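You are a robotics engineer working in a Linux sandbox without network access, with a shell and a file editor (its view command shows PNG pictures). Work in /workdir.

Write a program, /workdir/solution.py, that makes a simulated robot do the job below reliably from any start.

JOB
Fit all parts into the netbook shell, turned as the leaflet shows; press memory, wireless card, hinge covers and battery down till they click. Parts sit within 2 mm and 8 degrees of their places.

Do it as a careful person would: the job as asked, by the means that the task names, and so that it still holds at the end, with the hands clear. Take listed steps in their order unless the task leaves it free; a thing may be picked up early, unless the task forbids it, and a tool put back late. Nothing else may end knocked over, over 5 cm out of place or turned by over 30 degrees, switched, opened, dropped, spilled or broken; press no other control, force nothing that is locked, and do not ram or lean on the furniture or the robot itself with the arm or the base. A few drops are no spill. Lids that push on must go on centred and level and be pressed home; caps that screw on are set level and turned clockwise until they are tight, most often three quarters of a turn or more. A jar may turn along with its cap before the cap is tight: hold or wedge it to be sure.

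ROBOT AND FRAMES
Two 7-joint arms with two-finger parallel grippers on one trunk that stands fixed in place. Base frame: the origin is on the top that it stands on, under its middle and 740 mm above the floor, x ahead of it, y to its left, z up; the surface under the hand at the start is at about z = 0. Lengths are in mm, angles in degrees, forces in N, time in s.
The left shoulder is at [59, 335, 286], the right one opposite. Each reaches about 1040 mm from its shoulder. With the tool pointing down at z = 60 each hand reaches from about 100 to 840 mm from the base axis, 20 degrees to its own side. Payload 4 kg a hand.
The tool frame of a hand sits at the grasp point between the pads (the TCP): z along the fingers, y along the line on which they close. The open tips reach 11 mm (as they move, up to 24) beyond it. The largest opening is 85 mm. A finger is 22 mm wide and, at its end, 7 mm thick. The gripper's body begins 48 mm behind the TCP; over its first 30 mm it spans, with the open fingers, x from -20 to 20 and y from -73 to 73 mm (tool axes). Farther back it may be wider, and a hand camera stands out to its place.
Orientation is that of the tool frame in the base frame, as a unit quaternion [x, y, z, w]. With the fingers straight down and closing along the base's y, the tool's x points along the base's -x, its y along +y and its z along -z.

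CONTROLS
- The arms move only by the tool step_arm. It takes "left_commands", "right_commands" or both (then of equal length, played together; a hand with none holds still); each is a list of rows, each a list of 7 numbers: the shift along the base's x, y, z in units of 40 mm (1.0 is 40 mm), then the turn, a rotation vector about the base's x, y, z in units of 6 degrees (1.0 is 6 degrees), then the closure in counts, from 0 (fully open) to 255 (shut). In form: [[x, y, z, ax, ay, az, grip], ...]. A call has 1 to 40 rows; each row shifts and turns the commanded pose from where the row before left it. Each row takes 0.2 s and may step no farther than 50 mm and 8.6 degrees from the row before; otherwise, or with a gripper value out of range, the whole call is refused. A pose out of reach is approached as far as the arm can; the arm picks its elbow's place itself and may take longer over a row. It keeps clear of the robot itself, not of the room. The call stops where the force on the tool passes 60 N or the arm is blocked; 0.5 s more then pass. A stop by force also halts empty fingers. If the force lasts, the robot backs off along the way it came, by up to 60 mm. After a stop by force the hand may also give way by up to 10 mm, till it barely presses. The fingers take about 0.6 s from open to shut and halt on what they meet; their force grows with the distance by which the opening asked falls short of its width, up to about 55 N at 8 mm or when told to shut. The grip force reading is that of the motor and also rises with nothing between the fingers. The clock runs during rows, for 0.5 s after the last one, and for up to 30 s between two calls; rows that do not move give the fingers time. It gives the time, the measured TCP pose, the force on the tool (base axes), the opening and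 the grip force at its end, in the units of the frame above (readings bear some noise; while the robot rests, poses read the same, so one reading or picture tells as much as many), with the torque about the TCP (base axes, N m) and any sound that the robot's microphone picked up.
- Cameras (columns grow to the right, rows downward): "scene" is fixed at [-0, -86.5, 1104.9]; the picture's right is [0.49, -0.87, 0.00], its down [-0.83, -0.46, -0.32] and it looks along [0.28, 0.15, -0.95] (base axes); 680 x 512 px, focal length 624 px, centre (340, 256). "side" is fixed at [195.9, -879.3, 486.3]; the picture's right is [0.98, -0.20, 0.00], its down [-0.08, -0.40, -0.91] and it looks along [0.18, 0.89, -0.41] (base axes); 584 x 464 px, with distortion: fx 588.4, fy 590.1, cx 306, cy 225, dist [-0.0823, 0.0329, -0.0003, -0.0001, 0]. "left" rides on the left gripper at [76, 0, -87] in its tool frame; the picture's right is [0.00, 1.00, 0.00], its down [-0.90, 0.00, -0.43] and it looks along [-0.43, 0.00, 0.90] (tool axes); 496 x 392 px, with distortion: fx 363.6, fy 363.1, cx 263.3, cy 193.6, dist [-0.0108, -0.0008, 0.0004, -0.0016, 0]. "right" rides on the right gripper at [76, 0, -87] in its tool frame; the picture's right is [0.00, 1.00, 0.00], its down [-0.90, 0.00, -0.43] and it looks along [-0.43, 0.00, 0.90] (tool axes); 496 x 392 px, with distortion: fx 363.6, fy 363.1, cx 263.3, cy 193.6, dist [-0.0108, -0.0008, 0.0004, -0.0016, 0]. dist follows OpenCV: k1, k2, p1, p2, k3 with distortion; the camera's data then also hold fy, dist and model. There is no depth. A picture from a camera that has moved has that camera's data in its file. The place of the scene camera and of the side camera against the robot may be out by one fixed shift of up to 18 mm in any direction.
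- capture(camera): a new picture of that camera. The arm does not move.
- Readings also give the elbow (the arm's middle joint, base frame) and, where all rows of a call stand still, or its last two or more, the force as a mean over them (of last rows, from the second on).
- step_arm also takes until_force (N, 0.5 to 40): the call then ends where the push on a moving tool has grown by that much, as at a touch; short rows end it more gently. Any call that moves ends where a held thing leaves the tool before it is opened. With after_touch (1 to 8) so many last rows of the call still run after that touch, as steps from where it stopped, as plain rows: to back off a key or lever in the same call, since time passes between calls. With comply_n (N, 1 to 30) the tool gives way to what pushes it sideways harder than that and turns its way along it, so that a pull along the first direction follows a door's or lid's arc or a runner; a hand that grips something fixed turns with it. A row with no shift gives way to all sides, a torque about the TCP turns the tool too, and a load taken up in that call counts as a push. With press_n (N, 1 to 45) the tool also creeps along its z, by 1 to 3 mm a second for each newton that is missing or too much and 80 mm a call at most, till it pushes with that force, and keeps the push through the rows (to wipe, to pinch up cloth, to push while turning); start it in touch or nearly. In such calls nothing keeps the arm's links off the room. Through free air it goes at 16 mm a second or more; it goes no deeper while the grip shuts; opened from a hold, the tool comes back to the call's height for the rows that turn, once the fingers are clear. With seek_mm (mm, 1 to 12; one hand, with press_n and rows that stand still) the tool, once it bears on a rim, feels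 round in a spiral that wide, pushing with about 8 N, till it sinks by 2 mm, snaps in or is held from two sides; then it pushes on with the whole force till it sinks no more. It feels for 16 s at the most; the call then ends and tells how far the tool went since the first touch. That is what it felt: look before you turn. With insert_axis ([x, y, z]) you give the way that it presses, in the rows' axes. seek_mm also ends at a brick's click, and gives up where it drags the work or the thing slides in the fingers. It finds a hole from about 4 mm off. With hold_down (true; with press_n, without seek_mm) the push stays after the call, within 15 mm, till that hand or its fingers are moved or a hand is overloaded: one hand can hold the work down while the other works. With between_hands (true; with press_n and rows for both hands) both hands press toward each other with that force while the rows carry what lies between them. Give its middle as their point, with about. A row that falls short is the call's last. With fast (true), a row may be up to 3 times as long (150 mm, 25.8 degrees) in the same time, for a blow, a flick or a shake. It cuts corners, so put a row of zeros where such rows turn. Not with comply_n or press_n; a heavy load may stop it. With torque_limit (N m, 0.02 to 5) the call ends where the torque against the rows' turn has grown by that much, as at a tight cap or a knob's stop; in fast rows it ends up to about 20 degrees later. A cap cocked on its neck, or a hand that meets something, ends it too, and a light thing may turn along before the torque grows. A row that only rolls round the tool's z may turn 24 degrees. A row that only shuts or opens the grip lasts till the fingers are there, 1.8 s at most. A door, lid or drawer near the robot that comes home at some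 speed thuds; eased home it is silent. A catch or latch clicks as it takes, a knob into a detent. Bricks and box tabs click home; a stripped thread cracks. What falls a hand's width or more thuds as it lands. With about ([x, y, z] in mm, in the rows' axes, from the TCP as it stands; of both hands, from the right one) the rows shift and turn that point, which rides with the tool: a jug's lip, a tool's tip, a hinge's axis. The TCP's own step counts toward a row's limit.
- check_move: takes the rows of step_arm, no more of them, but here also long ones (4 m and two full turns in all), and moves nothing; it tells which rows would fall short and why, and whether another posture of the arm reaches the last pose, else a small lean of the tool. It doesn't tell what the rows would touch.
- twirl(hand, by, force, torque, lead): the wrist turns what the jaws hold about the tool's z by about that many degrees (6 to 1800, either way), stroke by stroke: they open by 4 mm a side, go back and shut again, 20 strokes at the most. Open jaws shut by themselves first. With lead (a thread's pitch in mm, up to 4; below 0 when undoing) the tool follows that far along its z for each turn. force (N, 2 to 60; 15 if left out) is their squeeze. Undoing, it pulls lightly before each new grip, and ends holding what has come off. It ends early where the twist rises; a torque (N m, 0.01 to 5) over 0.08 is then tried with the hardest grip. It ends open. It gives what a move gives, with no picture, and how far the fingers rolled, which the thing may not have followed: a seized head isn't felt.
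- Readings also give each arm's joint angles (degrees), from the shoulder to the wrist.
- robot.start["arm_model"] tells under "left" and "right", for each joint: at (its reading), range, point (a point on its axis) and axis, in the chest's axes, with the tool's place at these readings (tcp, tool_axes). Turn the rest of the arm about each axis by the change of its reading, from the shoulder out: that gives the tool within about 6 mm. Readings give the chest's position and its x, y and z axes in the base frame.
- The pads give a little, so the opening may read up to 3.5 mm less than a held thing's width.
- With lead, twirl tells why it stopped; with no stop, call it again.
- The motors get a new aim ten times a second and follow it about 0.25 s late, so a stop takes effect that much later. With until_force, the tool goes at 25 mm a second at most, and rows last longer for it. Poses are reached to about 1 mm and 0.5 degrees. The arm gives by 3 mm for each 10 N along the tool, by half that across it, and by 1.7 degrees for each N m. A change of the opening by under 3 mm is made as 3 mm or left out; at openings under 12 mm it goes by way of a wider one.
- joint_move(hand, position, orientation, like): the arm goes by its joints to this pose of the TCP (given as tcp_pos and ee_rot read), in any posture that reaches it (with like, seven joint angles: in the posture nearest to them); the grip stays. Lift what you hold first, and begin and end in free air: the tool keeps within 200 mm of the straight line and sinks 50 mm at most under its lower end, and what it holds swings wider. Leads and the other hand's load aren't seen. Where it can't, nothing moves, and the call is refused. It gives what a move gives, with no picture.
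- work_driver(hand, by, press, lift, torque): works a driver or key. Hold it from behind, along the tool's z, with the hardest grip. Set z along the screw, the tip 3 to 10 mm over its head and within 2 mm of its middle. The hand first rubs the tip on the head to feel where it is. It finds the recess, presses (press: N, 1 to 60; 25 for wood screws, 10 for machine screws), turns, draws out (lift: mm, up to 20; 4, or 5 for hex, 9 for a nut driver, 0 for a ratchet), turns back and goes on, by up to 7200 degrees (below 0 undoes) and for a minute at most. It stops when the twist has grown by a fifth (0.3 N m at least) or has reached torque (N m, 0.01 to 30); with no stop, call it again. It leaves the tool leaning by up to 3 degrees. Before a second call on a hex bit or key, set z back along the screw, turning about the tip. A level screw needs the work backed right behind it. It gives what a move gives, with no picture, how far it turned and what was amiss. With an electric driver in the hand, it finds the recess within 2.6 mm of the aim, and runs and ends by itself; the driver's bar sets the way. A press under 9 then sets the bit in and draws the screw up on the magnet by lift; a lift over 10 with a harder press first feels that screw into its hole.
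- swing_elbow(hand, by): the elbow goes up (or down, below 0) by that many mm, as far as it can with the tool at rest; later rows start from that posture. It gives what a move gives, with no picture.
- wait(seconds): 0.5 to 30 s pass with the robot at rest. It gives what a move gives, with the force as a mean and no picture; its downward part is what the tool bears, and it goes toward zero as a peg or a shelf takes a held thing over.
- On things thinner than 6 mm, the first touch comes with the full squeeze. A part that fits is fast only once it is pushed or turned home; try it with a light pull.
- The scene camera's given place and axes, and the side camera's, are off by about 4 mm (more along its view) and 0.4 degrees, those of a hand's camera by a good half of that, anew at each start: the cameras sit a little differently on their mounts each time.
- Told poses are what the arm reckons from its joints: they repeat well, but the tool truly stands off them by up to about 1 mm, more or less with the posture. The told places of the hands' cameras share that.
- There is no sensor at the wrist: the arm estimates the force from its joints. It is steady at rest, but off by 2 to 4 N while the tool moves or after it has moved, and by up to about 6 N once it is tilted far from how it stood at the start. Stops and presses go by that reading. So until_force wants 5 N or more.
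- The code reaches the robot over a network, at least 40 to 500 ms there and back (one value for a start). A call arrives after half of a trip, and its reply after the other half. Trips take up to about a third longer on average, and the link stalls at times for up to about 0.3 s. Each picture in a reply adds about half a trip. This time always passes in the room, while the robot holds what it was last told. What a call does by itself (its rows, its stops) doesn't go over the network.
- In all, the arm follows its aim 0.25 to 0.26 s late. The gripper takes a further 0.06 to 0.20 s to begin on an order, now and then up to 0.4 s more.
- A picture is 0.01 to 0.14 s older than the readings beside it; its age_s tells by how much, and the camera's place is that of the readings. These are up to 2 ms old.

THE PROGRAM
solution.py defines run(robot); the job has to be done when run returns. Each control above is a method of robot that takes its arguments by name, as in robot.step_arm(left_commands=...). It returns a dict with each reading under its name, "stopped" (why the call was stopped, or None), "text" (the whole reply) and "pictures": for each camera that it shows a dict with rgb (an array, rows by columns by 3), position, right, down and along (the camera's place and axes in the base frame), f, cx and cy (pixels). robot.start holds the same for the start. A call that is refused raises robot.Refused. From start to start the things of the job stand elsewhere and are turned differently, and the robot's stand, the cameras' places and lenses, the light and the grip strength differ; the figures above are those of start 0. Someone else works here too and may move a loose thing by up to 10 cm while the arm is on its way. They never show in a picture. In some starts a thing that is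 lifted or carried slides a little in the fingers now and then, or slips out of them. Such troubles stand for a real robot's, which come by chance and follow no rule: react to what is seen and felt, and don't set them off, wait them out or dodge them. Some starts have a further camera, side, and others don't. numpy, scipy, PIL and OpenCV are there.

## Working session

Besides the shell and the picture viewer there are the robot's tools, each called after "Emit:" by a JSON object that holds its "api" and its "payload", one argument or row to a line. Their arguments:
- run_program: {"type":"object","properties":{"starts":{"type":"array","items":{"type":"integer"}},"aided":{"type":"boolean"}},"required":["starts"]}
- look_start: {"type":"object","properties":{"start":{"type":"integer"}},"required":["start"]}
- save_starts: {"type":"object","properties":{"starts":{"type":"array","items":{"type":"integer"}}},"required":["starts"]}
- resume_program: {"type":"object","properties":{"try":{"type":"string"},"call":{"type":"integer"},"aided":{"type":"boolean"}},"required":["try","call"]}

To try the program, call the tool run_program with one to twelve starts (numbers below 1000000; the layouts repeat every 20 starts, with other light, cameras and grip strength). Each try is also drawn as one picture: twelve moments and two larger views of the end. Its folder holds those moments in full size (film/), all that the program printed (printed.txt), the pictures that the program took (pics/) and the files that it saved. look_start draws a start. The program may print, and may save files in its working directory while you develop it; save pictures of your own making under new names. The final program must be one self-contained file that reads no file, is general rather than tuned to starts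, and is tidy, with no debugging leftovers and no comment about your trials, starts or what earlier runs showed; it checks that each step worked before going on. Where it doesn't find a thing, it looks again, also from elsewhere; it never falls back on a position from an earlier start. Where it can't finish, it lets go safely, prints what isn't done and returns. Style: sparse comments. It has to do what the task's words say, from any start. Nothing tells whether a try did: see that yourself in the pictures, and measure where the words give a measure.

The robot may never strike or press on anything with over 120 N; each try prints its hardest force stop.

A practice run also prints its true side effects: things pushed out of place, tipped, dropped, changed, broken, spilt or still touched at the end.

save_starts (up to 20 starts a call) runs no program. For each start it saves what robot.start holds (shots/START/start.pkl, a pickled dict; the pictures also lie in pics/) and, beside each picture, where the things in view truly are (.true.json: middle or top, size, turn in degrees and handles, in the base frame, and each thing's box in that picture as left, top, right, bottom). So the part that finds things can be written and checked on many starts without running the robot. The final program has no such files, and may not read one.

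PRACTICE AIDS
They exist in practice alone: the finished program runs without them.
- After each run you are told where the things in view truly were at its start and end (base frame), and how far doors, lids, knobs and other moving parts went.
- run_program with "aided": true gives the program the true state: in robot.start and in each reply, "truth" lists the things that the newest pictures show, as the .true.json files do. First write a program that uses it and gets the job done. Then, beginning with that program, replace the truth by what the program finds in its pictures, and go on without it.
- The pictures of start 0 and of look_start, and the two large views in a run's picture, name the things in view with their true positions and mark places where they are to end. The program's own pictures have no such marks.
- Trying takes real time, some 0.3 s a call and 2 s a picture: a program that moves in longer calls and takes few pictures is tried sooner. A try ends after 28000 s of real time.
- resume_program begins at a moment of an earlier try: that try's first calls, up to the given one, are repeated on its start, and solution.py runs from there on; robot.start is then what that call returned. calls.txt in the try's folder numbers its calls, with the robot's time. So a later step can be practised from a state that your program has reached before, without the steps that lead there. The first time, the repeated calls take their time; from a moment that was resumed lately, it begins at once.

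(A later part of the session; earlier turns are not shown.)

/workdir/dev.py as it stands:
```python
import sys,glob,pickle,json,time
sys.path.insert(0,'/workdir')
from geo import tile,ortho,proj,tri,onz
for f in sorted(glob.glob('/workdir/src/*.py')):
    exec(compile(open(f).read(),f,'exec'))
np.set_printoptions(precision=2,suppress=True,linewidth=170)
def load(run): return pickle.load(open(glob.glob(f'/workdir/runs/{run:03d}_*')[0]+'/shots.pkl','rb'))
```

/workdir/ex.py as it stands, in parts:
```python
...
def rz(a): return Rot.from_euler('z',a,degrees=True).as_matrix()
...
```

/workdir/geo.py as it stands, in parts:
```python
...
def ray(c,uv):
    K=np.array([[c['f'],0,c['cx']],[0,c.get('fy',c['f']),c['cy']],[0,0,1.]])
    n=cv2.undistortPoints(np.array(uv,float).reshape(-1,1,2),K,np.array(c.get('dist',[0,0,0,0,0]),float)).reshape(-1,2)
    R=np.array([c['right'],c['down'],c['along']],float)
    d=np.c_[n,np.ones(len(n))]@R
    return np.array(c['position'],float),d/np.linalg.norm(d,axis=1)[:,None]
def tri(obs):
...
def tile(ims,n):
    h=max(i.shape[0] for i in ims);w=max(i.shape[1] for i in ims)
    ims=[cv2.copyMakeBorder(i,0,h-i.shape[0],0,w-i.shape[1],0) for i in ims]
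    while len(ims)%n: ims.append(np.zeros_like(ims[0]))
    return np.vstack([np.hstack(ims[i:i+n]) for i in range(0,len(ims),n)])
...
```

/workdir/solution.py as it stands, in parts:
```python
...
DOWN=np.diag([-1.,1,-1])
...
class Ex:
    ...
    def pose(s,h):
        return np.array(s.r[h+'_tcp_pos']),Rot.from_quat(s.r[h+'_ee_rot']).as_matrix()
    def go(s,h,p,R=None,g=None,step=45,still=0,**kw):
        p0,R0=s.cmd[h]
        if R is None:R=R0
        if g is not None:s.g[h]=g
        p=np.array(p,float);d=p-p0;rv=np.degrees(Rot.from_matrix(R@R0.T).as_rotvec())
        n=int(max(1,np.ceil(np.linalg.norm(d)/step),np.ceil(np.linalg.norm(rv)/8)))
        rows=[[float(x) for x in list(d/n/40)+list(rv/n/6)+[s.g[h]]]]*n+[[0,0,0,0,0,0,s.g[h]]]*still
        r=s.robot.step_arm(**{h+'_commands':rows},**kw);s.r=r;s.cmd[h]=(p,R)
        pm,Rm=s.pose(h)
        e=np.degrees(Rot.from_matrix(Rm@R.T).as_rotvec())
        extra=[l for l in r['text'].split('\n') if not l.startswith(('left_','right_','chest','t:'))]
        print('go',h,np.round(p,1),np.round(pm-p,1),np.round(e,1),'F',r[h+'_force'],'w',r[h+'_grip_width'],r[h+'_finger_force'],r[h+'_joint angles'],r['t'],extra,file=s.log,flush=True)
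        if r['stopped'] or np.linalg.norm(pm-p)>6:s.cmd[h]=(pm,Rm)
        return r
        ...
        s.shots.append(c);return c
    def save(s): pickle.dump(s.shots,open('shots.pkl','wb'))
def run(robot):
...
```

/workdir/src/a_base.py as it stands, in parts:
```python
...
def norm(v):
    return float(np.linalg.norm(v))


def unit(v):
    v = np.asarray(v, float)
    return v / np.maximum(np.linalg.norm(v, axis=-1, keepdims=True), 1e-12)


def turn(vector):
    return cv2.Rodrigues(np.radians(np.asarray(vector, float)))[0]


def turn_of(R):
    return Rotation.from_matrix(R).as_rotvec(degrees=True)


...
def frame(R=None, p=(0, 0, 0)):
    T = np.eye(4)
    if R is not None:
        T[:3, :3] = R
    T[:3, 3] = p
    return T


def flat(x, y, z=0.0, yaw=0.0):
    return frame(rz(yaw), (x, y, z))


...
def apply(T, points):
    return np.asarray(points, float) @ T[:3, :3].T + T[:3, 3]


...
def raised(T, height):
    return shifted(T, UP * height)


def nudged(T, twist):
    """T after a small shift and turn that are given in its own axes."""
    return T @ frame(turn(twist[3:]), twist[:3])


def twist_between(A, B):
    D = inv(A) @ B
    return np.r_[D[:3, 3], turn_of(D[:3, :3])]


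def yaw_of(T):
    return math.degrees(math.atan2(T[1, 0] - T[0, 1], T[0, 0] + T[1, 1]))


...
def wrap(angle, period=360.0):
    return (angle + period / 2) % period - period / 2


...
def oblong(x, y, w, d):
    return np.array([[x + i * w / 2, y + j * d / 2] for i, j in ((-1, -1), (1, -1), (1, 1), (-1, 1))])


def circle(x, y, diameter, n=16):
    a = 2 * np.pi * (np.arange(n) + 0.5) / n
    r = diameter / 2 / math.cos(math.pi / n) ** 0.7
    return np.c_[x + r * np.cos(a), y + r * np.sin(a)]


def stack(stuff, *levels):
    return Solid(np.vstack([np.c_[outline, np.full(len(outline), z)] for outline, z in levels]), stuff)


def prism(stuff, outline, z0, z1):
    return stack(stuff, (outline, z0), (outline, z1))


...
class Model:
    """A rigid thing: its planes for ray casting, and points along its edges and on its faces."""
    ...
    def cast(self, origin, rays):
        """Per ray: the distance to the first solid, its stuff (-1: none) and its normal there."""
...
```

View /workdir/v/a.png

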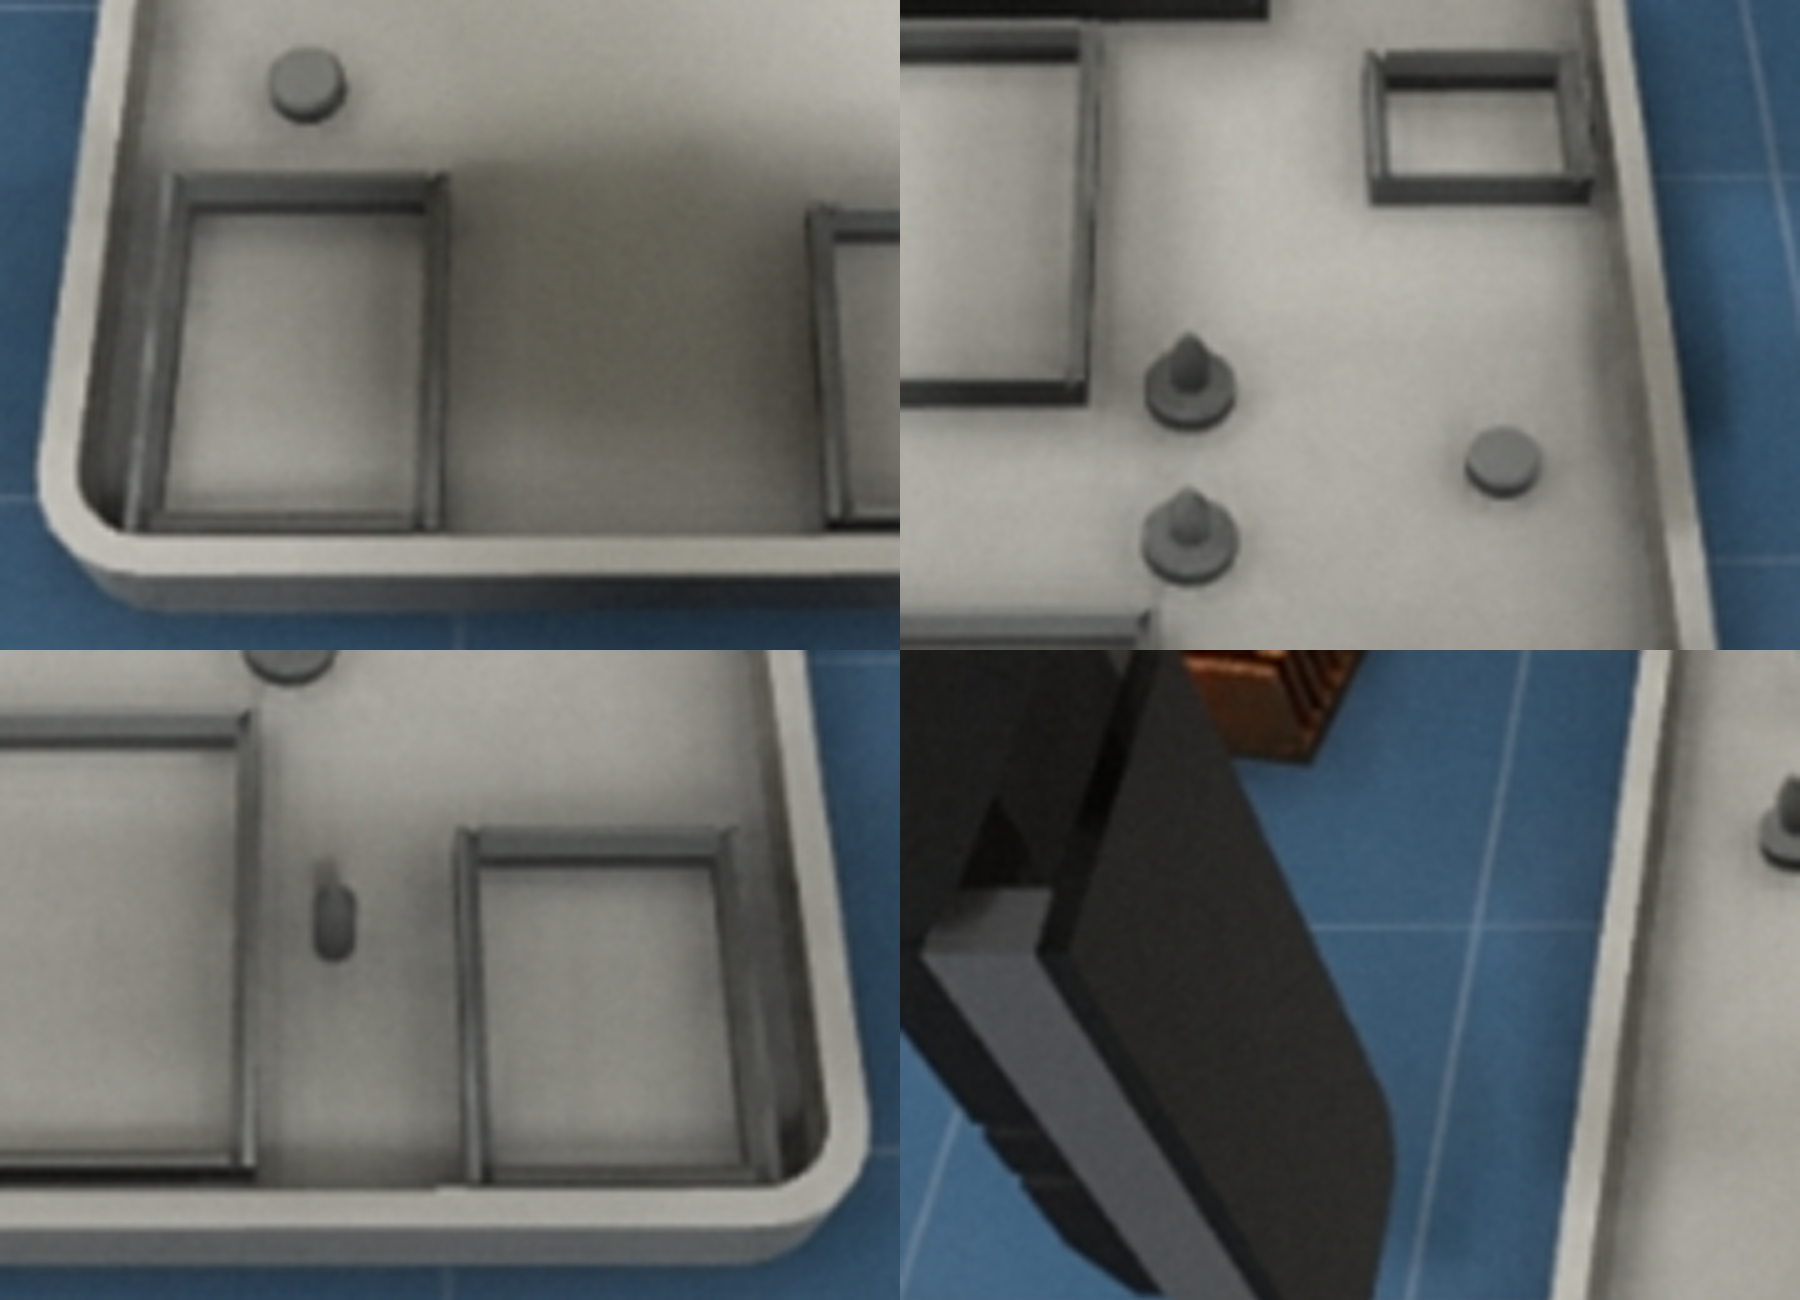

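```bash
cd /workdir; cat > src/b_stuff.py <<'E'

# ---------------------------------------------------------------- what the things look like

COLOURS = {
    'black': (52, 52, 53), 'white': (185, 183, 175), 'grey': (95, 95, 92), 'metal': (180, 180, 180),
    'green': (50, 110, 62), 'gold': (200, 165, 65), 'red': (185, 48, 40), 'purple': (135, 58, 170),
    'yellow': (225, 185, 35), 'orange': (225, 125, 45), 'copper': (160, 88, 40), 'blue': (45, 72, 150),
    'mat': (60, 100, 135), 'wood': (180, 150, 100), 'hole': (40, 40, 40), 'label': (215, 215, 205),
}
STUFFS = list(COLOURS)
E
cat > src/d_view.py <<'E'

# ---------------------------------------------------------------- pictures, and fitting a model's edges to them

MOUNT = frame(turn([0, -25.51, 0]) @ rz(90), (75.75, 0, -86.9))


class View:
    """A hand camera's picture, with the pose of its tool and the opening of its fingers."""

    def __init__(self, picture, mount=MOUNT, width=85.0):
        self.rgb = np.ascontiguousarray(picture['rgb'][..., :3])
        self.image = cv2.GaussianBlur(self.rgb.astype(np.float32), (0, 0), 0.6)
        self.f = np.array([picture['f'], picture.get('fy', picture['f'])], float)
        self.c = np.array([picture['cx'], picture['cy']], float)
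        self.dist = np.array(picture.get('dist', [0] * 5), float)
        axes = np.array([picture['right'], picture['down'], picture['along']], float).T
        self.tool = frame(Rotation.from_matrix(axes).as_matrix(), picture['position']) @ inv(MOUNT)
        self.camera = self.tool @ mount
        self.width = width
        self.size = np.array(self.rgb.shape[1::-1])

    def pixels(self, q):
        """Where points that are given in the camera's frame appear."""
        z = np.maximum(q[..., 2], 1.0)
        x, y = np.clip(q[..., 0] / z, -2, 2), np.clip(q[..., 1] / z, -2, 2)
        k1, k2, p1, p2, k3 = self.dist
        r = np.minimum(x * x + y * y, 1.5)
        k = 1 + r * (k1 + r * (k2 + r * k3))
        return np.stack([x * k + 2 * p1 * x * y + p2 * (r + 2 * x * x),
                         y * k + p1 * (r + 2 * y * y) + 2 * p2 * x * y], -1) * self.f + self.c

    def project(self, points):
        return self.pixels(apply(inv(self.camera), points))

    def inside(self, uv, margin=3):
        return ((uv >= margin) & (uv <= self.size - 1 - margin)).all(-1)


def sample(image, uv):
    uv = uv.astype(np.float32)
    return cv2.remap(image, uv[..., 0], uv[..., 1], cv2.INTER_LINEAR, borderMode=cv2.BORDER_REPLICATE)


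class Outline:
    """The edges of a model that a view should show, and how strongly the picture has an edge across each."""

    STEP = 0.5

    def __init__(self, view, model, T, reach, screens=(), most=500):
        self.view, self.model = view, model
        to_camera = inv(view.camera) @ T
        eye = inv(to_camera)[:3, 3]
        rays = model.edge_points - eye
        q = apply(to_camera, model.edge_points)
        front = (np.einsum('nsk,nk->ns', model.sides, rays) < 0).any(1)
        i = np.flatnonzero(front & view.inside(view.pixels(q)) & (q[:, 2] > 30))
        i = i[np.linalg.norm(np.cross(unit(rays[i]), model.edge_ways[i]), axis=1) > 0.3]
        far = np.linalg.norm(rays[i], axis=1)
        across = unit(np.cross(rays[i], model.edge_ways[i])) * (far / view.f[0])[:, None]
        d, stuff, normal = model.cast(eye, unit(np.vstack([rays[i] - 0.3 * across, rays[i] + 0.3 * across])))
        d, stuff, normal = d.reshape(2, -1), stuff.reshape(2, -1), normal.reshape(2, -1, 3)
        crease = (stuff[0] == stuff[1]) & (stuff[0] >= 0) & ((normal[0] * normal[1]).sum(1) < 0.8)
        keep = (np.abs(d - far).min(0) < 1.2) & (d.min(0) > far - 1.5) & ((stuff[0] != stuff[1]) | crease)
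        for other, place in screens:
            A = inv(place) @ T
            for side in (-2.0, 2.0):
                k = np.flatnonzero(keep)
                aside = unit(rays[i[k]] + side * across[k]) @ A[:3, :3].T
                keep[k] = other.cast(apply(A, eye), aside)[0] > far[k] + 3
        k = np.flatnonzero(keep)
        if len(k) > most:
            k = k[np.linspace(0, len(k) - 1, most).astype(int)]
        self.index, self.stuff, self.crease = i[k], stuff[:, k], crease[k]
        self.points = model.edge_points[self.index]
        self.uv = view.pixels(q[self.index])
        ahead = view.pixels(apply(to_camera, self.points + 0.5 * model.edge_ways[self.index]))
        along = unit(ahead - self.uv)
        self.normal = np.c_[-along[:, 1], along[:, 0]]
        beside = view.pixels(apply(to_camera, self.points + across[k])) - self.uv
        self.normal *= np.sign((beside * self.normal).sum(1))[:, None]
        self.offsets = np.arange(-reach - 1, reach + 1.01, self.STEP)
        if len(k):
            self.measure(along)

    def measure(self, along):
        s = np.r_[self.offsets[0] - self.STEP, self.offsets, self.offsets[-1] + self.STEP]
        line = self.uv[:, None] + s[None, :, None] * self.normal[:, None]
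        colour = sum(sample(self.view.image, line + t * along[:, None]) for t in (-1.2, 0, 1.2)) / 3
        slope = (colour[:, 2:] - colour[:, :-2]) / (2 * self.STEP)
        self.slope = np.linalg.norm(slope, axis=2) / math.sqrt(3)
        table = np.array(list(COLOURS.values()), float)
        known = ~np.isin(self.stuff, [-1, STUFFS.index('metal'), STUFFS.index('hole')]).any(0) & ~self.crease
        expected = unit(table[self.stuff[1]] - table[self.stuff[0]])
        signed = np.maximum(np.einsum('nsk,nk->ns', slope, expected), 0) / math.sqrt(3)
        self.slope[known] = signed[known]
        g = self.slope
        peak = (g[:, 1:-1] > g[:, :-2]) & (g[:, 1:-1] >= g[:, 2:]) & (g[:, 1:-1] > 1.2)
        bend = np.minimum(g[:, :-2] - 2 * g[:, 1:-1] + g[:, 2:], -1e-6)
        self.spots = self.offsets[1:-1] + np.clip((g[:, :-2] - g[:, 2:]) / (2 * bend), -0.5, 0.5) * self.STEP
        self.strength = peak * g[:, 1:-1] ** 2 / (g[:, 1:-1] ** 2 + 7.0 ** 2)

    def match(self, T, spread):
        """Per edge point: how far off the best picture edge lies (px), its weight, and its change with a twist."""
        to_camera = inv(self.view.camera) @ T
        q = apply(to_camera, self.points)
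        now = ((self.view.pixels(q) - self.uv) * self.normal).sum(1)
        off = self.spots - now[:, None]
        merit = self.strength / (1 + (off / spread) ** 2) ** 2
        best = merit.argmax(1)
        rows = np.arange(len(best))
        n = self.normal * self.view.f / q[:, 2:]
        g = np.c_[n, -(n * q[:, :2]).sum(1) / q[:, 2]] @ to_camera[:3, :3]
        weight = merit[rows, best] * np.where(self.crease, 0.5, 1.0)
        return off[rows, best], weight, np.c_[g, np.radians(np.cross(self.points, g))]


class Fit:
    def __init__(self, pose, info, score, count):
        self.pose, self.info, self.score, self.count = pose, info, score, count


def fit_edges(model, T, views, spreads=(4, 2, 1), slack=(5, 5, 5, 10, 10, 10), screens=None, prior=None):
    """Refines pose T. slack is how far (mm, degrees; the model's axes) the pose is expected to lie from prior."""
    prior = T if prior is None else prior
    stiffness = np.diag(1 / np.square(slack)) if np.ndim(slack) == 1 else slack
    info, score, count = np.zeros((6, 6)), 0.0, 0
    for spread in spreads:
        outlines = [Outline(v, model, T, round(2 * spread + 1), screens(v) if screens else ()) for v in views]
        outlines = [o for o in outlines if len(o.points)]
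        if not outlines:
            return Fit(T, np.zeros((6, 6)), 0.0, 0)
        for width in spread * np.array([1.5, 1.2, 1.0, 0.8, 0.7]):
            info, pull = np.zeros((6, 6)), np.zeros(6)
            for outline in outlines:
                off, weight, J = outline.match(T, width)
                weight = weight * min(1.0, 120 / len(weight)) / max(width, 1.0) ** 2
                info += J.T @ (J * weight[:, None])
                pull += J.T @ (off * weight)
            T = nudged(T, np.linalg.solve(info + stiffness, pull + stiffness @ twist_between(T, prior)))
        weights = np.concatenate([o.match(T, 1.2)[1] for o in outlines])
        worth = np.concatenate([np.where(o.crease, 0.5, 1.0) for o in outlines])
        score, count = weights.sum() / worth.sum(), len(weights)
    return Fit(T, info, score, count)
E
cat >> dev.py <<'E'
def draw(view,items,scale=3,crop=None,screens=None,rot=True):
    im=cv2.resize(view.rgb[:,:,::-1],None,fx=scale,fy=scale,interpolation=cv2.INTER_CUBIC);pts=[]
    for model,T in items:
        o=Outline(view,model,T,3,screens(view) if screens else (),most=3000)
        if not len(o.points): continue
        off,w,J=o.match(T,1.2);pts.append(o.uv)
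        for uv,ww in zip(o.uv,w/np.where(o.crease,.5,1)):
            p=((uv+.5)*scale-.5)*8
            cv2.circle(im,(int(p[0]),int(p[1])),8,(0,255,0) if ww>.4 else (255,0,255),-1,cv2.LINE_AA,3)
    if crop and pts:
        p=np.vstack(pts);c=(p.min(0)+p.max(0))/2*scale;r=max((p.max(0)-p.min(0)).max()*scale*.62,20)
        f=crop/2/r;im=cv2.warpAffine(im,np.array([[f,0,crop/2-f*c[0]],[0,f,crop/2-f*c[1]]]),(crop,crop),flags=cv2.INTER_LINEAR)
    elif crop: im=cv2.resize(im,(crop,crop))
    return cv2.rotate(im,cv2.ROTATE_180) if rot else im
def shape_fit(build,par,free,obs,spreads=(3,2,1.2,.8,.8),sig=None,screens=None,pprior=3.0,verbose=True):
    """obs: list of [view,T]; each view gets its own pose with prior sig about its T."""
    par=dict(par);p0=dict(par);Ts=[T for v,T in obs];sig=np.diag(1/np.square(sig if sig is not None else [.7,.7,.7,.15,.15,.15]))
    V=lambda p:np.vstack([s.points for s in build(p)])
    for sp in spreads:
        m=Model(build(par),1.5);v0=V(par);D=np.stack([(V({**par,k:par[k]+.01})-v0)/.01 for k in free],-1)
        outs=[Outline(v,m,T,round(2*sp+1),screens(v) if screens else (),most=1500) for (v,_),T in zip(obs,Ts)]
        n=len(free);dp=np.zeros(n)
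        for it in range(3):
            N=n+6*len(obs);H=np.zeros((N,N));b=np.zeros(N);H[:n,:n]+=np.eye(n)/pprior**2;b[:n]-=(dp+np.array([par[k]-p0[k] for k in free]))/pprior**2;res=[]
            for j,o in enumerate(outs):
                s=slice(n+6*j,n+6*j+6);H[s,s]+=sig;b[s]+=sig@twist_between(Ts[j],obs[j][1])
                if not len(o.points): continue
                e=m.ends[o.index];a=m.share[o.index][:,:,None];dP=D[e[:,0]]*(1-a)+D[e[:,1]]*a
                o.points=m.edge_points[o.index]+dP@dp
                off,w,J=o.match(Ts[j],sp);Jp=np.einsum('nk,nkp->np',J[:,:3],dP);res.append(off[w>.3]);w=w/sp**2
                A=np.c_[Jp,J];idx=np.r_[:n,n+6*j:n+6*j+6];H[np.ix_(idx,idx)]+=A.T@(A*w[:,None]);b[idx]+=A.T@(off*w)
            x=np.linalg.solve(H,b);dp+=x[:n];Ts=[nudged(T,x[n+6*j:n+6*j+6]) for j,T in enumerate(Ts)]
        for k,d in zip(free,dp):par[k]+=d
    sd=np.sqrt(np.diag(np.linalg.inv(H)))[:n]
    if verbose:print('rms %.2f'%np.concatenate(res).std(),' '.join('%s=%.2f(%.2f)'%(k,par[k],s) for k,s in zip(free,sd)))
    return par,Ts
def handeye(views,Ts,mount=None,kin=(.4,.4,.4,.06,.06,.06)):
    """views with fitted object poses Ts -> mount, object pose"""
    from scipy.optimize import least_squares
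    CO=[inv(v.camera)@T for v,T in zip(views,Ts)]
    def f(x):
        X=nudged(MOUNT,x[:6]);O=nudged(Ts[0],x[6:])
        return np.r_[np.concatenate([twist_between(v.tool,O@inv(c)@inv(X))/kin for v,c in zip(views,CO)]),x[:6]/[3,3,3,.3,.3,.3]]
    r=least_squares(f,np.zeros(12),loss='soft_l1');x=r.x
    return nudged(MOUNT,x[:6]),nudged(Ts[0],x[6:]),(r.fun[:-6].reshape(-1,6)*kin)
E
cat > m_shell.py <<'E'
from dev import *
def rounded(w,d,r,n=4):
    out=[]
    for k,(i,j) in enumerate(((1,1),(-1,1),(-1,-1),(1,-1))):
        a=np.radians(90*k+np.linspace(0,90,n+1));out.append(np.c_[i*(w/2-r)+r*np.cos(a),j*(d/2-r)+r*np.sin(a)])
    return np.vstack(out)
def band(stuff,inner,outer,z0,z1):
    n=len(inner)
    return [prism(stuff,np.array([inner[k],outer[k],outer[(k+1)%n],inner[(k+1)%n]]),z0,z1) for k in range(n)]
def pocket(x,y,w,d,z0,z1,t,ch):
    inner,outer,lip=oblong(x,y,w,d),oblong(x,y,w+2*t,d+2*t),oblong(x,y,w+2*t-.3,d+2*t-.3);out=[]
    for k in range(4):
        q=lambda a,b:np.array([a[k],b[k],b[(k+1)%4],a[(k+1)%4]])
        out.append(stack('grey',(q(inner,outer),z0),(q(inner,outer),z1-ch),(q(lip,outer),z1)))
    return out
def peg(stuff,x,y,d,z0,z1,cone): return stack(stuff,(circle(x,y,d,10),z0),(circle(x,y,d,10),z1-cone),(circle(x,y,.8,10),z1))
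PK=dict(bat=(0,62,187,45),fan=(52,8,46,46),drv=(55,-65.4,55,40),rd=(-50.5,-73.7,37,25),s1=(-115,-73,21,29),s2=(115,-73,21,29),inl=(118,20,19,15))
PG=dict(b1=(19,-65.5),b2=(91,-65.5),h1=(-114,72),h2=(-114,48),h3=(114,72),h4=(114,48))
ST=dict(p1=(86.5,-16),p2=(86.5,-34),m1=(-37.5,25),m2=(8.5,-11),m3=(-115.5,25))
RS=dict(r1=(116.5,-25),r2=(-115.5,-45.5),r3=(-33.5,-45.5))
par=dict(W=265,D=185,r=9,t=3,H=14,F=2.,pt=1.8,ch=2.5,pd=3.6,cone=3,sd=9,sh=3,rdia=7.5,bh=9,hh=9,mh=11)
for k,v in PK.items(): par.update({k+'x':v[0],k+'y':v[1],k+'w':v[2],k+'d':v[3],k+'h':5})
for k,v in {**PG,**ST,**RS}.items(): par.update({k+'x':v[0],k+'y':v[1]})
def build(p):
    F=p['F'];outer=rounded(p['W'],p['D'],p['r']);inner=rounded(p['W']-2*p['t'],p['D']-2*p['t'],p['r']-p['t'])
    s=[prism('white',inner,0,F)]+band('white',inner,outer,0,p['H'])
    for k in PK: s+=pocket(p[k+'x'],p[k+'y'],p[k+'w'],p[k+'d'],F,F+p[k+'h'],p['pt'],p['ch'])
    for k in PG: s.append(peg('grey',p[k+'x'],p[k+'y'],p['pd'],F,F+p[k[0]+'h'],p['cone']))
    for k in ST: s+=[peg('grey',p[k+'x'],p[k+'y'],p['pd'],F,F+p['mh'],p['cone']),prism('grey',circle(p[k+'x'],p[k+'y'],p['sd']),F,F+p['sh'])]
    for k in RS: s.append(prism('grey',circle(p[k+'x'],p[k+'y'],p['rdia']),F,F+p['sh']))
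    return s
def tip(w): return 11+math.sqrt(57.5**2-(37-(85-w)/2)**2)-44
HAND=Model([box('black',0,s*54,26,26,-60,tip(85)+1) for s in(-1,1)]+[box('black',0,s*60,44,30,-70,-22) for s in(-1,1)],50)
scr=lambda v:[(HAND,v.tool)]
if __name__=='__main__':
    S=[s for s in load(3) if s['tag']=='shell'];V=[View(s) for s in S]
    m=Model(build(par));T=flat(354,0,8,-90)
    t=time.time();fs=[fit_edges(m,T,[v],(5,3,1.5,1),(3,3,2,.3,.3,.5),scr) for v in V];print(time.time()-t,[round(f.score,2) for f in fs])
    Ts=[f.pose for f in fs]
    for it in range(3):
        X,O,res=handeye(V,Ts);print(twist_between(MOUNT,X),O[:3,3],turn_of(O[:3,:3]),res.std(0))
        V=[View(s,X) for s in S]
        par,Ts=shape_fit(build,par,list(par),[[v,O] for v in V],screens=scr,verbose=it==2,spreads=(2.5,1.5,1,.8),sig=[.8,.8,.8,.12,.12,.12])
    pickle.dump(par,open('par_shell.pkl','wb'))
    m=Model(build(par));cv2.imwrite('v/a.png',tile([draw(V[i],[(m,Ts[i])],2,screens=scr) for i in(8,10,11,13)],2))
E
python3 m_shell.py
```

```text
1.4099924564361572 [np.float64(0.42), np.float64(0.45), np.float64(0.49), np.float64(0.47), np.float64(0.48), np.float64(0.4), np.float64(0.43), np.float64(0.38), np.float64(0.44), np.float64(0.48), np.float64(0.5), np.float64(0.42), np.float64(0.37), np.float64(0.37)]
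[-0.03  0.1   1.99  0.05  0.02  0.06] [353.06   0.33   6.61] [  0.04   0.04 -90.06] [0.36 0.33 0.46 0.05 0.06 0.05]
[-0.05  1.23  1.85  0.24  0.03  0.1 ] [353.75   0.51   7.12] [ -0.04   0.13 -90.06] [0.17 0.32 0.3  0.04 0.06 0.02]
[-0.04  1.37  1.86  0.25  0.03  0.1 ] [353.8    0.53   7.29] [ -0.01   0.11 -90.05] [0.16 0.29 0.28 0.04 0.05 0.02]
rms 0.25 W=267.27(0.29) D=188.12(0.22) r=9.17(0.13) t=3.17(0.02) H=10.01(0.12) F=2.94(0.11) pt=1.98(0.01) ch=1.10(0.04) pd=3.68(0.05) cone=2.34(0.16) sd=9.04(0.04) sh=2.31(0.08) rdia=7.19(0.05) bh=9.95(0.17) hh=7.73(0.16) mh=8.85(0.10) batx=0.03(0.03) baty=61.62(0.08) batw=187.37(0.21) batd=44.97(0.07) bath=3.77(0.04) fanx=52.27(0.07) fany=7.38(0.04) fanw=45.90(0.07) fand=45.71(0.07) fanh=3.23(0.05) drvx=55.24(0.07) drvy=-65.78(0.08) drvw=54.90(0.07) drvd=39.62(0.06) drvh=3.23(0.06) rdx=-50.22(0.07) rdy=-73.88(0.09) rdw=36.62(0.06) rdd=24.64(0.05) rdh=2.99(0.07) s1x=-114.08(0.13) s1y=-72.85(0.09) s1w=20.18(0.07) s1d=28.87(0.08) s1h=3.74(0.11) s2x=114.35(0.13) s2y=-72.94(0.09) s2w=20.73(0.08) s2d=28.87(0.08) s2h=3.53(0.09) inlx=117.42(0.14) inly=18.41(0.07) inlw=18.90(0.10) inld=14.84(0.08) inlh=3.79(0.10) b1x=19.03(0.07) b1y=-65.86(0.09) b2x=91.31(0.12) b2y=-65.88(0.11) h1x=-114.46(0.16) h1y=72.77(0.16) h2x=-114.45(0.15) h2y=48.67(0.14) h3x=114.54(0.16) h3y=72.89(0.18) h4x=114.57(0.15) h4y=48.74(0.13) p1x=87.38(0.11) p1y=-16.63(0.07) p2x=87.39(0.11) p2y=-34.68(0.07) m1x=-37.14(0.07) m1y=24.66(0.08) m2x=9.02(0.05) m2y=-11.58(0.06) m3x=-115.51(0.14) m3y=24.60(0.10) r1x=117.53(0.15) r1y=-25.58(0.08) r2x=-115.56(0.14) r2y=-45.67(0.10) r3x=-33.17(0.07) r3y=-45.67(0.08)
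```

View /workdir/v/a.png

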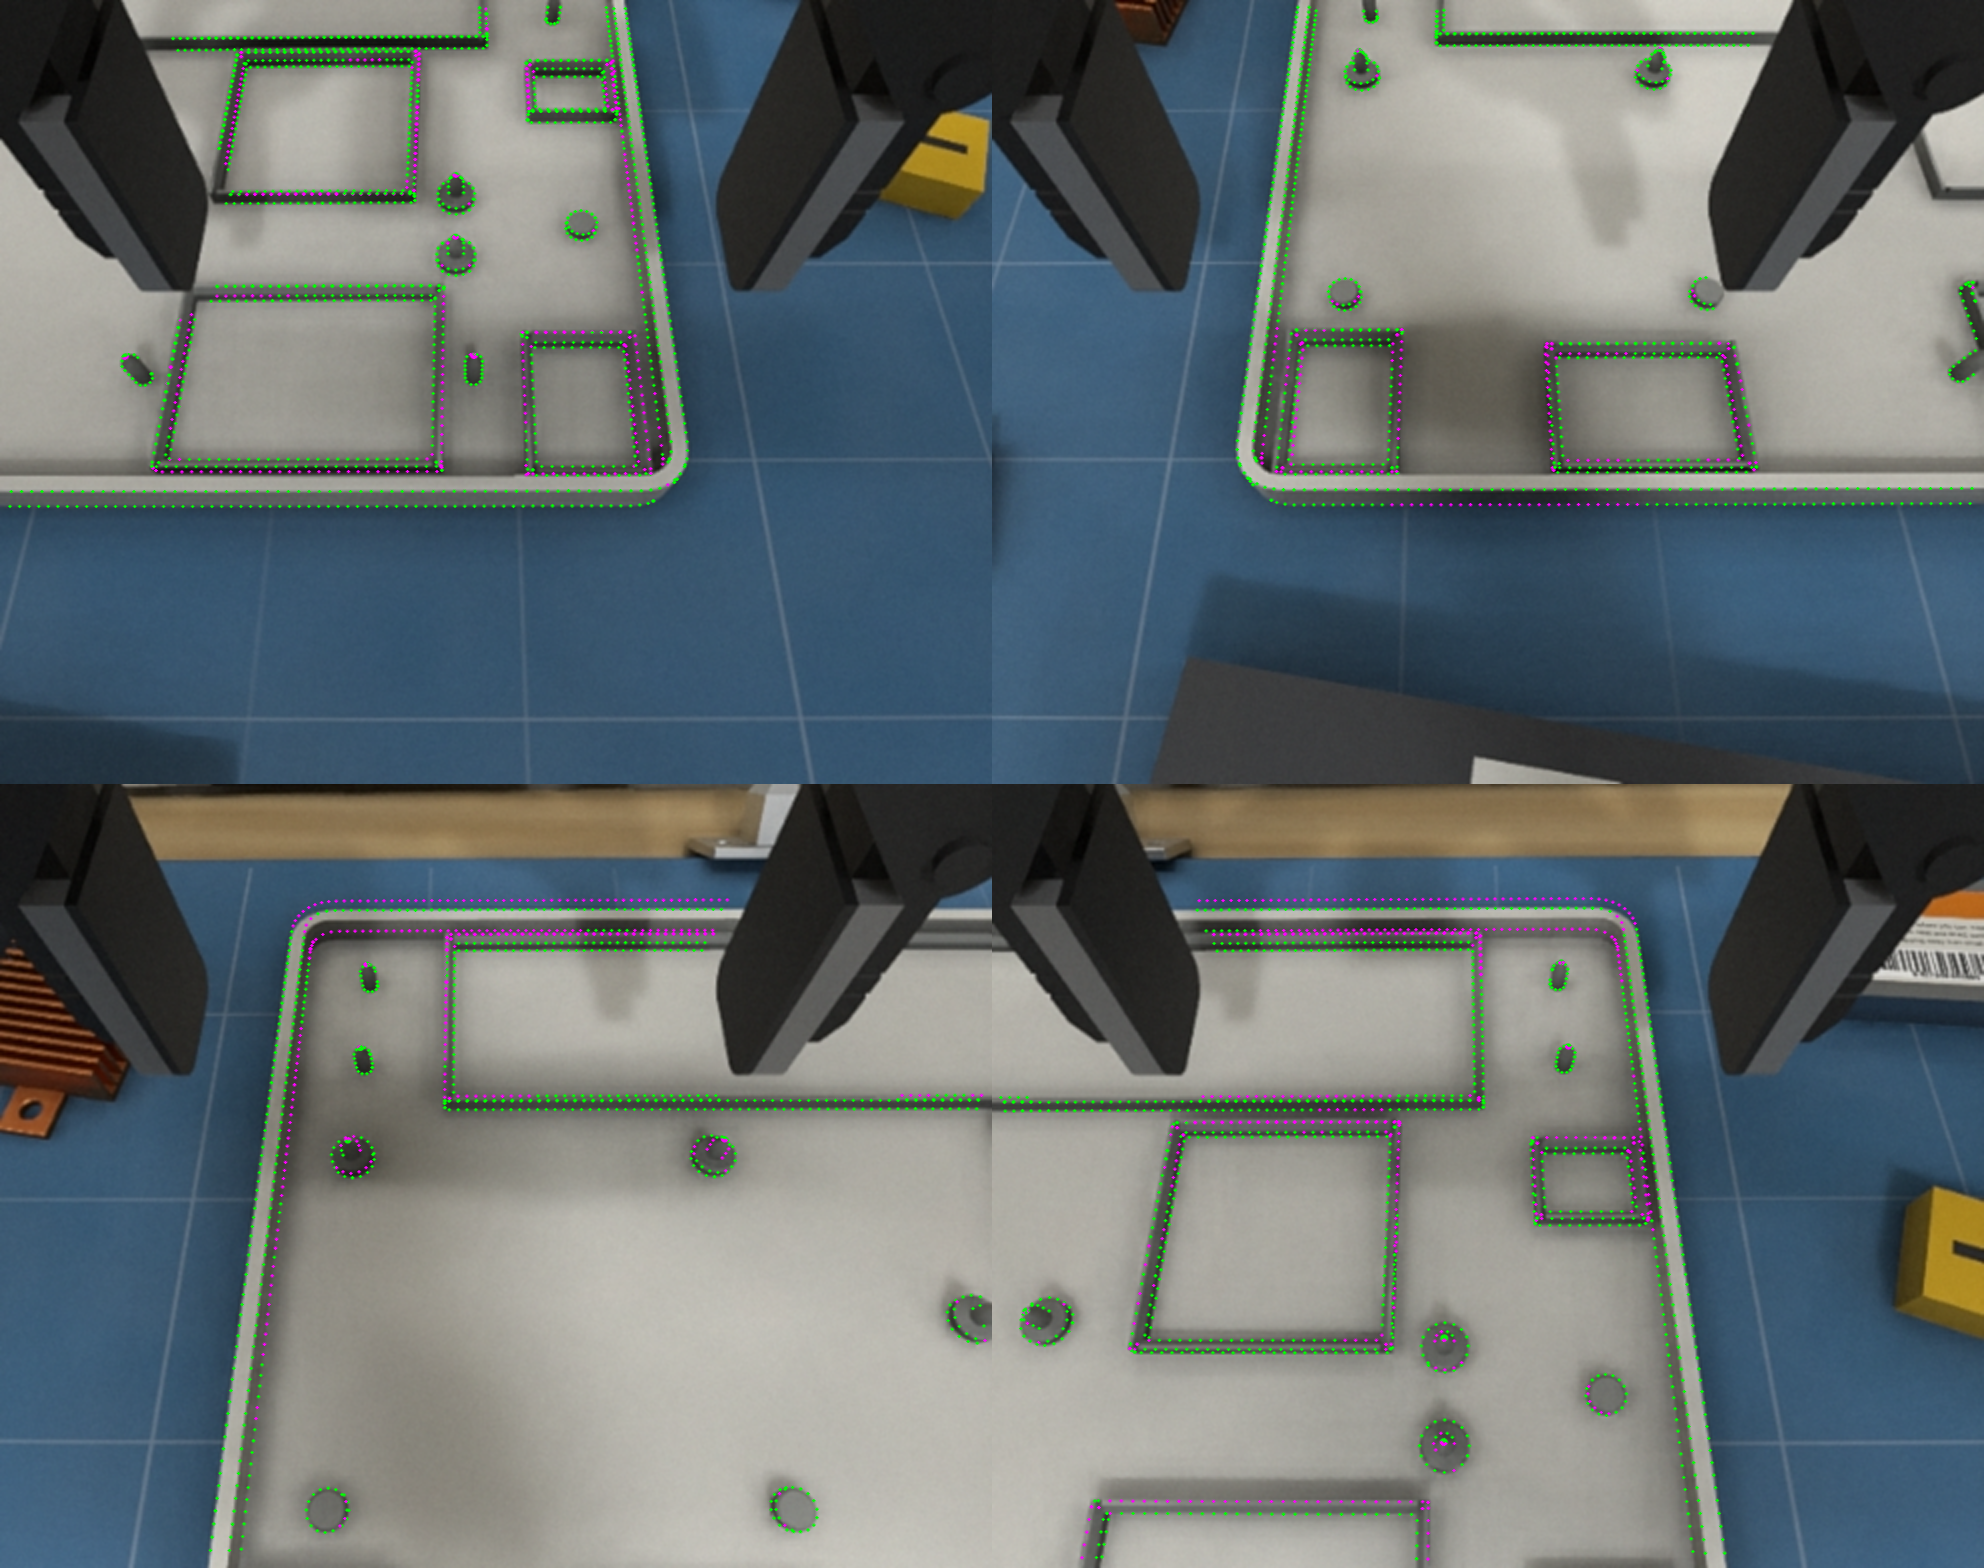

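```bash
cd /workdir; cat > src/f_arm.py <<'E'

# ---------------------------------------------------------------- the arms

def tool_turn(yaw, pitch=0.0):
    """Fingers down, turned by yaw; pitch leans the tool so that its camera looks more nearly straight down."""
    return rz(yaw) @ turn([0, pitch, 0]) @ DOWN


def yaw_and_lean(T):
    R = T[:3, :3] @ DOWN
    yaw = yaw_of(R)
    return yaw, turn_of(rz(-yaw) @ R)


class Arm:
    def __init__(self, robot, side):
        self.robot, self.side = robot, side
        self.chain = {k: np.array(v, float) for k, v in robot.start['arm_model'][side].items()}
        self.chest = frame(np.array(robot.start['chest axes']).T, robot.start['chest position'])
        self.shoulder = apply(self.chest, self.chain['point'][1])
        self.mount = MOUNT
        self.counts = 0
        self.read(robot.start)
        self.goal = self.pose

    def read(self, reply):
        self.reply = reply
        R = Rotation.from_quat(reply[self.side + '_ee_rot']).as_matrix()
        self.pose = frame(R, reply[self.side + '_tcp_pos'])
        self.force = np.array(reply[self.side + '_force'], float)
        self.width = float(reply[self.side + '_grip_width'])
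        self.joints = np.array(reply[self.side + '_joint angles'], float)

    def bearing(self, T):
        d = apply(T, [0, 0, -300]) - self.shoulder
        return math.degrees(math.atan2(d[1], d[0]))

    def winding(self, T):
        """How far the last joint stands from the middle of its range, with the elbow up."""
        return wrap(yaw_and_lean(T)[0] - self.bearing(T) - 180)

    def path(self, A, B, winding=None, step=45.0, swing=8.0):
        """Poses from A to B along a straight line, turning the way round that the wrist allows."""
        (yaw_a, lean_a), (yaw_b, lean_b) = yaw_and_lean(A), yaw_and_lean(B)
        start = self.winding(A)
        if winding is not None:
            start = winding + wrap(start - winding)
        change = self.winding(B) - start + wrap(self.bearing(B) - self.bearing(A))
        if abs(wrap(yaw_b - yaw_a)) < 25 and abs(start + wrap(self.winding(B) - start)) < 190:
            change = wrap(yaw_b - yaw_a)
        d = B[:3, 3] - A[:3, 3]
        n = max(1, math.ceil(norm(d) / step), math.ceil((abs(change) + norm(lean_b - lean_a)) / swing))
        poses = [frame(rz(yaw_a + s * change) @ turn(lean_a + s * (lean_b - lean_a)) @ DOWN, A[:3, 3] + s * d)
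                 for s in np.arange(1, n + 1) / n]
        return poses, start + change - wrap(self.bearing(B) - self.bearing(A))

    def route(self, stops, **pace):
        poses, winding = [self.goal], -self.joints[6] * (1 if self.side == 'left' else -1)
        for stop in stops:
            more, winding = self.path(poses[-1], stop, winding, **pace)
            poses += more
        return poses

    def rows(self, poses):
        return [[float(x) for x in np.r_[(B[:3, 3] - A[:3, 3]) / 40, turn_of(B[:3, :3] @ A[:3, :3].T) / 6]]
                + [self.counts] for A, B in zip(poses, poses[1:])]

    def send(self, rows, **options):
        self.read(self.robot.step_arm(**{self.side + '_commands': rows}, **options))
        return self.reply['stopped']

    def still(self, n):
        return [[0.0] * 6 + [self.counts]] * n

    def move(self, *stops, rest=0, step=45.0, **options):
        """Goes through these poses; tells whether it got to the last."""
        rows = self.rows(self.route(stops, step=step)) + self.still(rest)
        for k in range(0, len(rows), 40):
            if self.send(rows[k:k + 40], **options):
                self.goal = self.pose
                return False
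        off = twist_between(self.pose, stops[-1])
        arrived = norm(off[:3]) < 6 and norm(off[3:]) < 3
        self.goal = stops[-1] if arrived else self.pose
        return arrived

    def look(self):
        view = View(self.robot.capture(camera=self.side)['pictures'][self.side], self.mount, self.width)
        self.pose = view.tool
        return view
E
cat > spy.py <<'E'

import pickle, time
class Spy:
    """dev only: logs calls and keeps pictures"""
    def __init__(s, robot):
        s.r = robot; s.start = robot.start; s.Refused = robot.Refused; s.shots = []; s.n = 0; s.tag = ''; s.last = robot.start
        s.log = open('log.txt', 'w'); s.t0 = time.time()
    def note(s, *a):
        with np.printoptions(precision=2, suppress=True, linewidth=250): print(*a, file=s.log, flush=True)
    def save(s): pickle.dump(s.shots, open('shots.pkl', 'wb'))
    def __getattr__(s, name):
        def call(**kw):
            s.n += 1
            try: r = getattr(s.r, name)(**kw)
            except s.Refused as e:
                s.note('  #%d %s REFUSED %s' % (s.n, name, e)); raise
            if name == 'capture':
                h = kw['camera']; c = dict(r['pictures'][h]); c['jpg'] = None
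                c.update(tag=s.tag, hand=h, n=s.n, truth=r.get('truth'), width=s.last.get(h + '_grip_width'))
                s.shots.append(c); s.note('  #%d pic %d %s %s' % (s.n, len(s.shots) - 1, h, s.tag))
            elif name == 'check_move': s.note('  #%d check' % s.n, r['text'].replace('\n', ' | ')[:400])
            else:
                s.last = r; h = kw.get('hand') or ('left' if 'left_commands' in kw else 'right')
                extra = [l for l in r['text'].split('\n') if not l.startswith(('left_', 'right_', 'chest', 't:', 'left joints', 'right joints'))]
                rows = kw.get(h + '_commands', [])
                s.note('  #%d t%.0f %s %s' % (s.n, r['t'], name[:4], h[0]), len(rows), 'g%s' % (rows[-1][6] if rows else ''), r[h + '_tcp_pos'], 'F', r[h + '_force'], 'w', r[h + '_grip_width'], r[h + '_finger_force'],
                       'q', [round(q) for q in r[h + '_joint angles']], {k: v for k, v in kw.items() if 'commands' not in k} or '', extra or '')
            return r
        return call
E
cat > body.py <<'E'
def run(robot):
    robot=Spy(robot)
    try: collect(robot)
    finally: robot.save()
def collect(robot):
    coin=[t for t in robot.start['truth'] if t['name']=='coin cell'][0]
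    S=flat(*coin['centre'][:2],8,coin['yaw'])@flat(315,157)
    yaw0=coin['yaw']+90
    A={h:Arm(robot,h) for h in('left','right')}
    def over(a,p,z,yaw,pitch=25.5):
        R=tool_turn(yaw,pitch);C=R@MOUNT[:3,:3]
        return frame(R,np.r_[p[:2],z]-R@MOUNT[:3,3])
    def snap(a,T,tag):
        a.move(T,rest=2);robot.tag=tag;v=a.look();robot.note('  err',twist_between(T,v.tool));return v
    snap(A['left'],over(A['left'],[330,130],520,10),'first')
    snap(A['right'],over(A['right'],[330,-330],520,-40),'first')
    park={'left':frame(tool_turn(90),[280,430,340]),'right':frame(tool_turn(-90),[280,-560,340])}
    A['right'].move(park['right'])
    for h in A:
        a=A[h];sg=-1 if h=='left' else 1
        for X,Y in((290,100),(290,-180),(60,-180),(60,100)):
            p=apply(S,[sg*X,Y,0])
            best=None
            for y in(yaw0+90,yaw0-90,yaw0+180,yaw0):
                T=over(a,p,420,y);d=norm((apply(T,[0,0,-300])-a.shoulder)[:2])
                c=abs(a.winding(T))/180+max(0,300-d)/100+max(0,d-560)/50+max(0,180-norm(apply(T,[0,0,-150])[:2]))/30
                if best is None or c<best[0]:best=c,T
            snap(a,best[1],'survey')
        c=apply(S,[sg*45,-10,0]);b=a.bearing(frame(DOWN,c))
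        a.move(frame(tool_turn(b+180+135*sg),[*c[:2],330]))
        for k,w in enumerate((135,45,-45,-135)):
            R=tool_turn(b+180+w*sg)
            snap(a,frame(R,c+UP*55+R[:,0]*5),'shell')
            if k==1:
                for g in(60,120,180,220,0):
                    a.counts=g;a.send(a.still(5));robot.tag='finger';a.look()
        snap(a,frame(tool_turn(b+180-135*sg,15),c+UP*150),'shell')
        a.move(raised(a.goal,160),park[h])
E
cat > mk.sh <<'E'
#!/bin/bash
cd /workdir; cat src/*.py spy.py ${1:-body.py} > solution.py; python3 -m py_compile solution.py
E
chmod +x mk.sh; ./mk.sh
```

```text
(no output)
```

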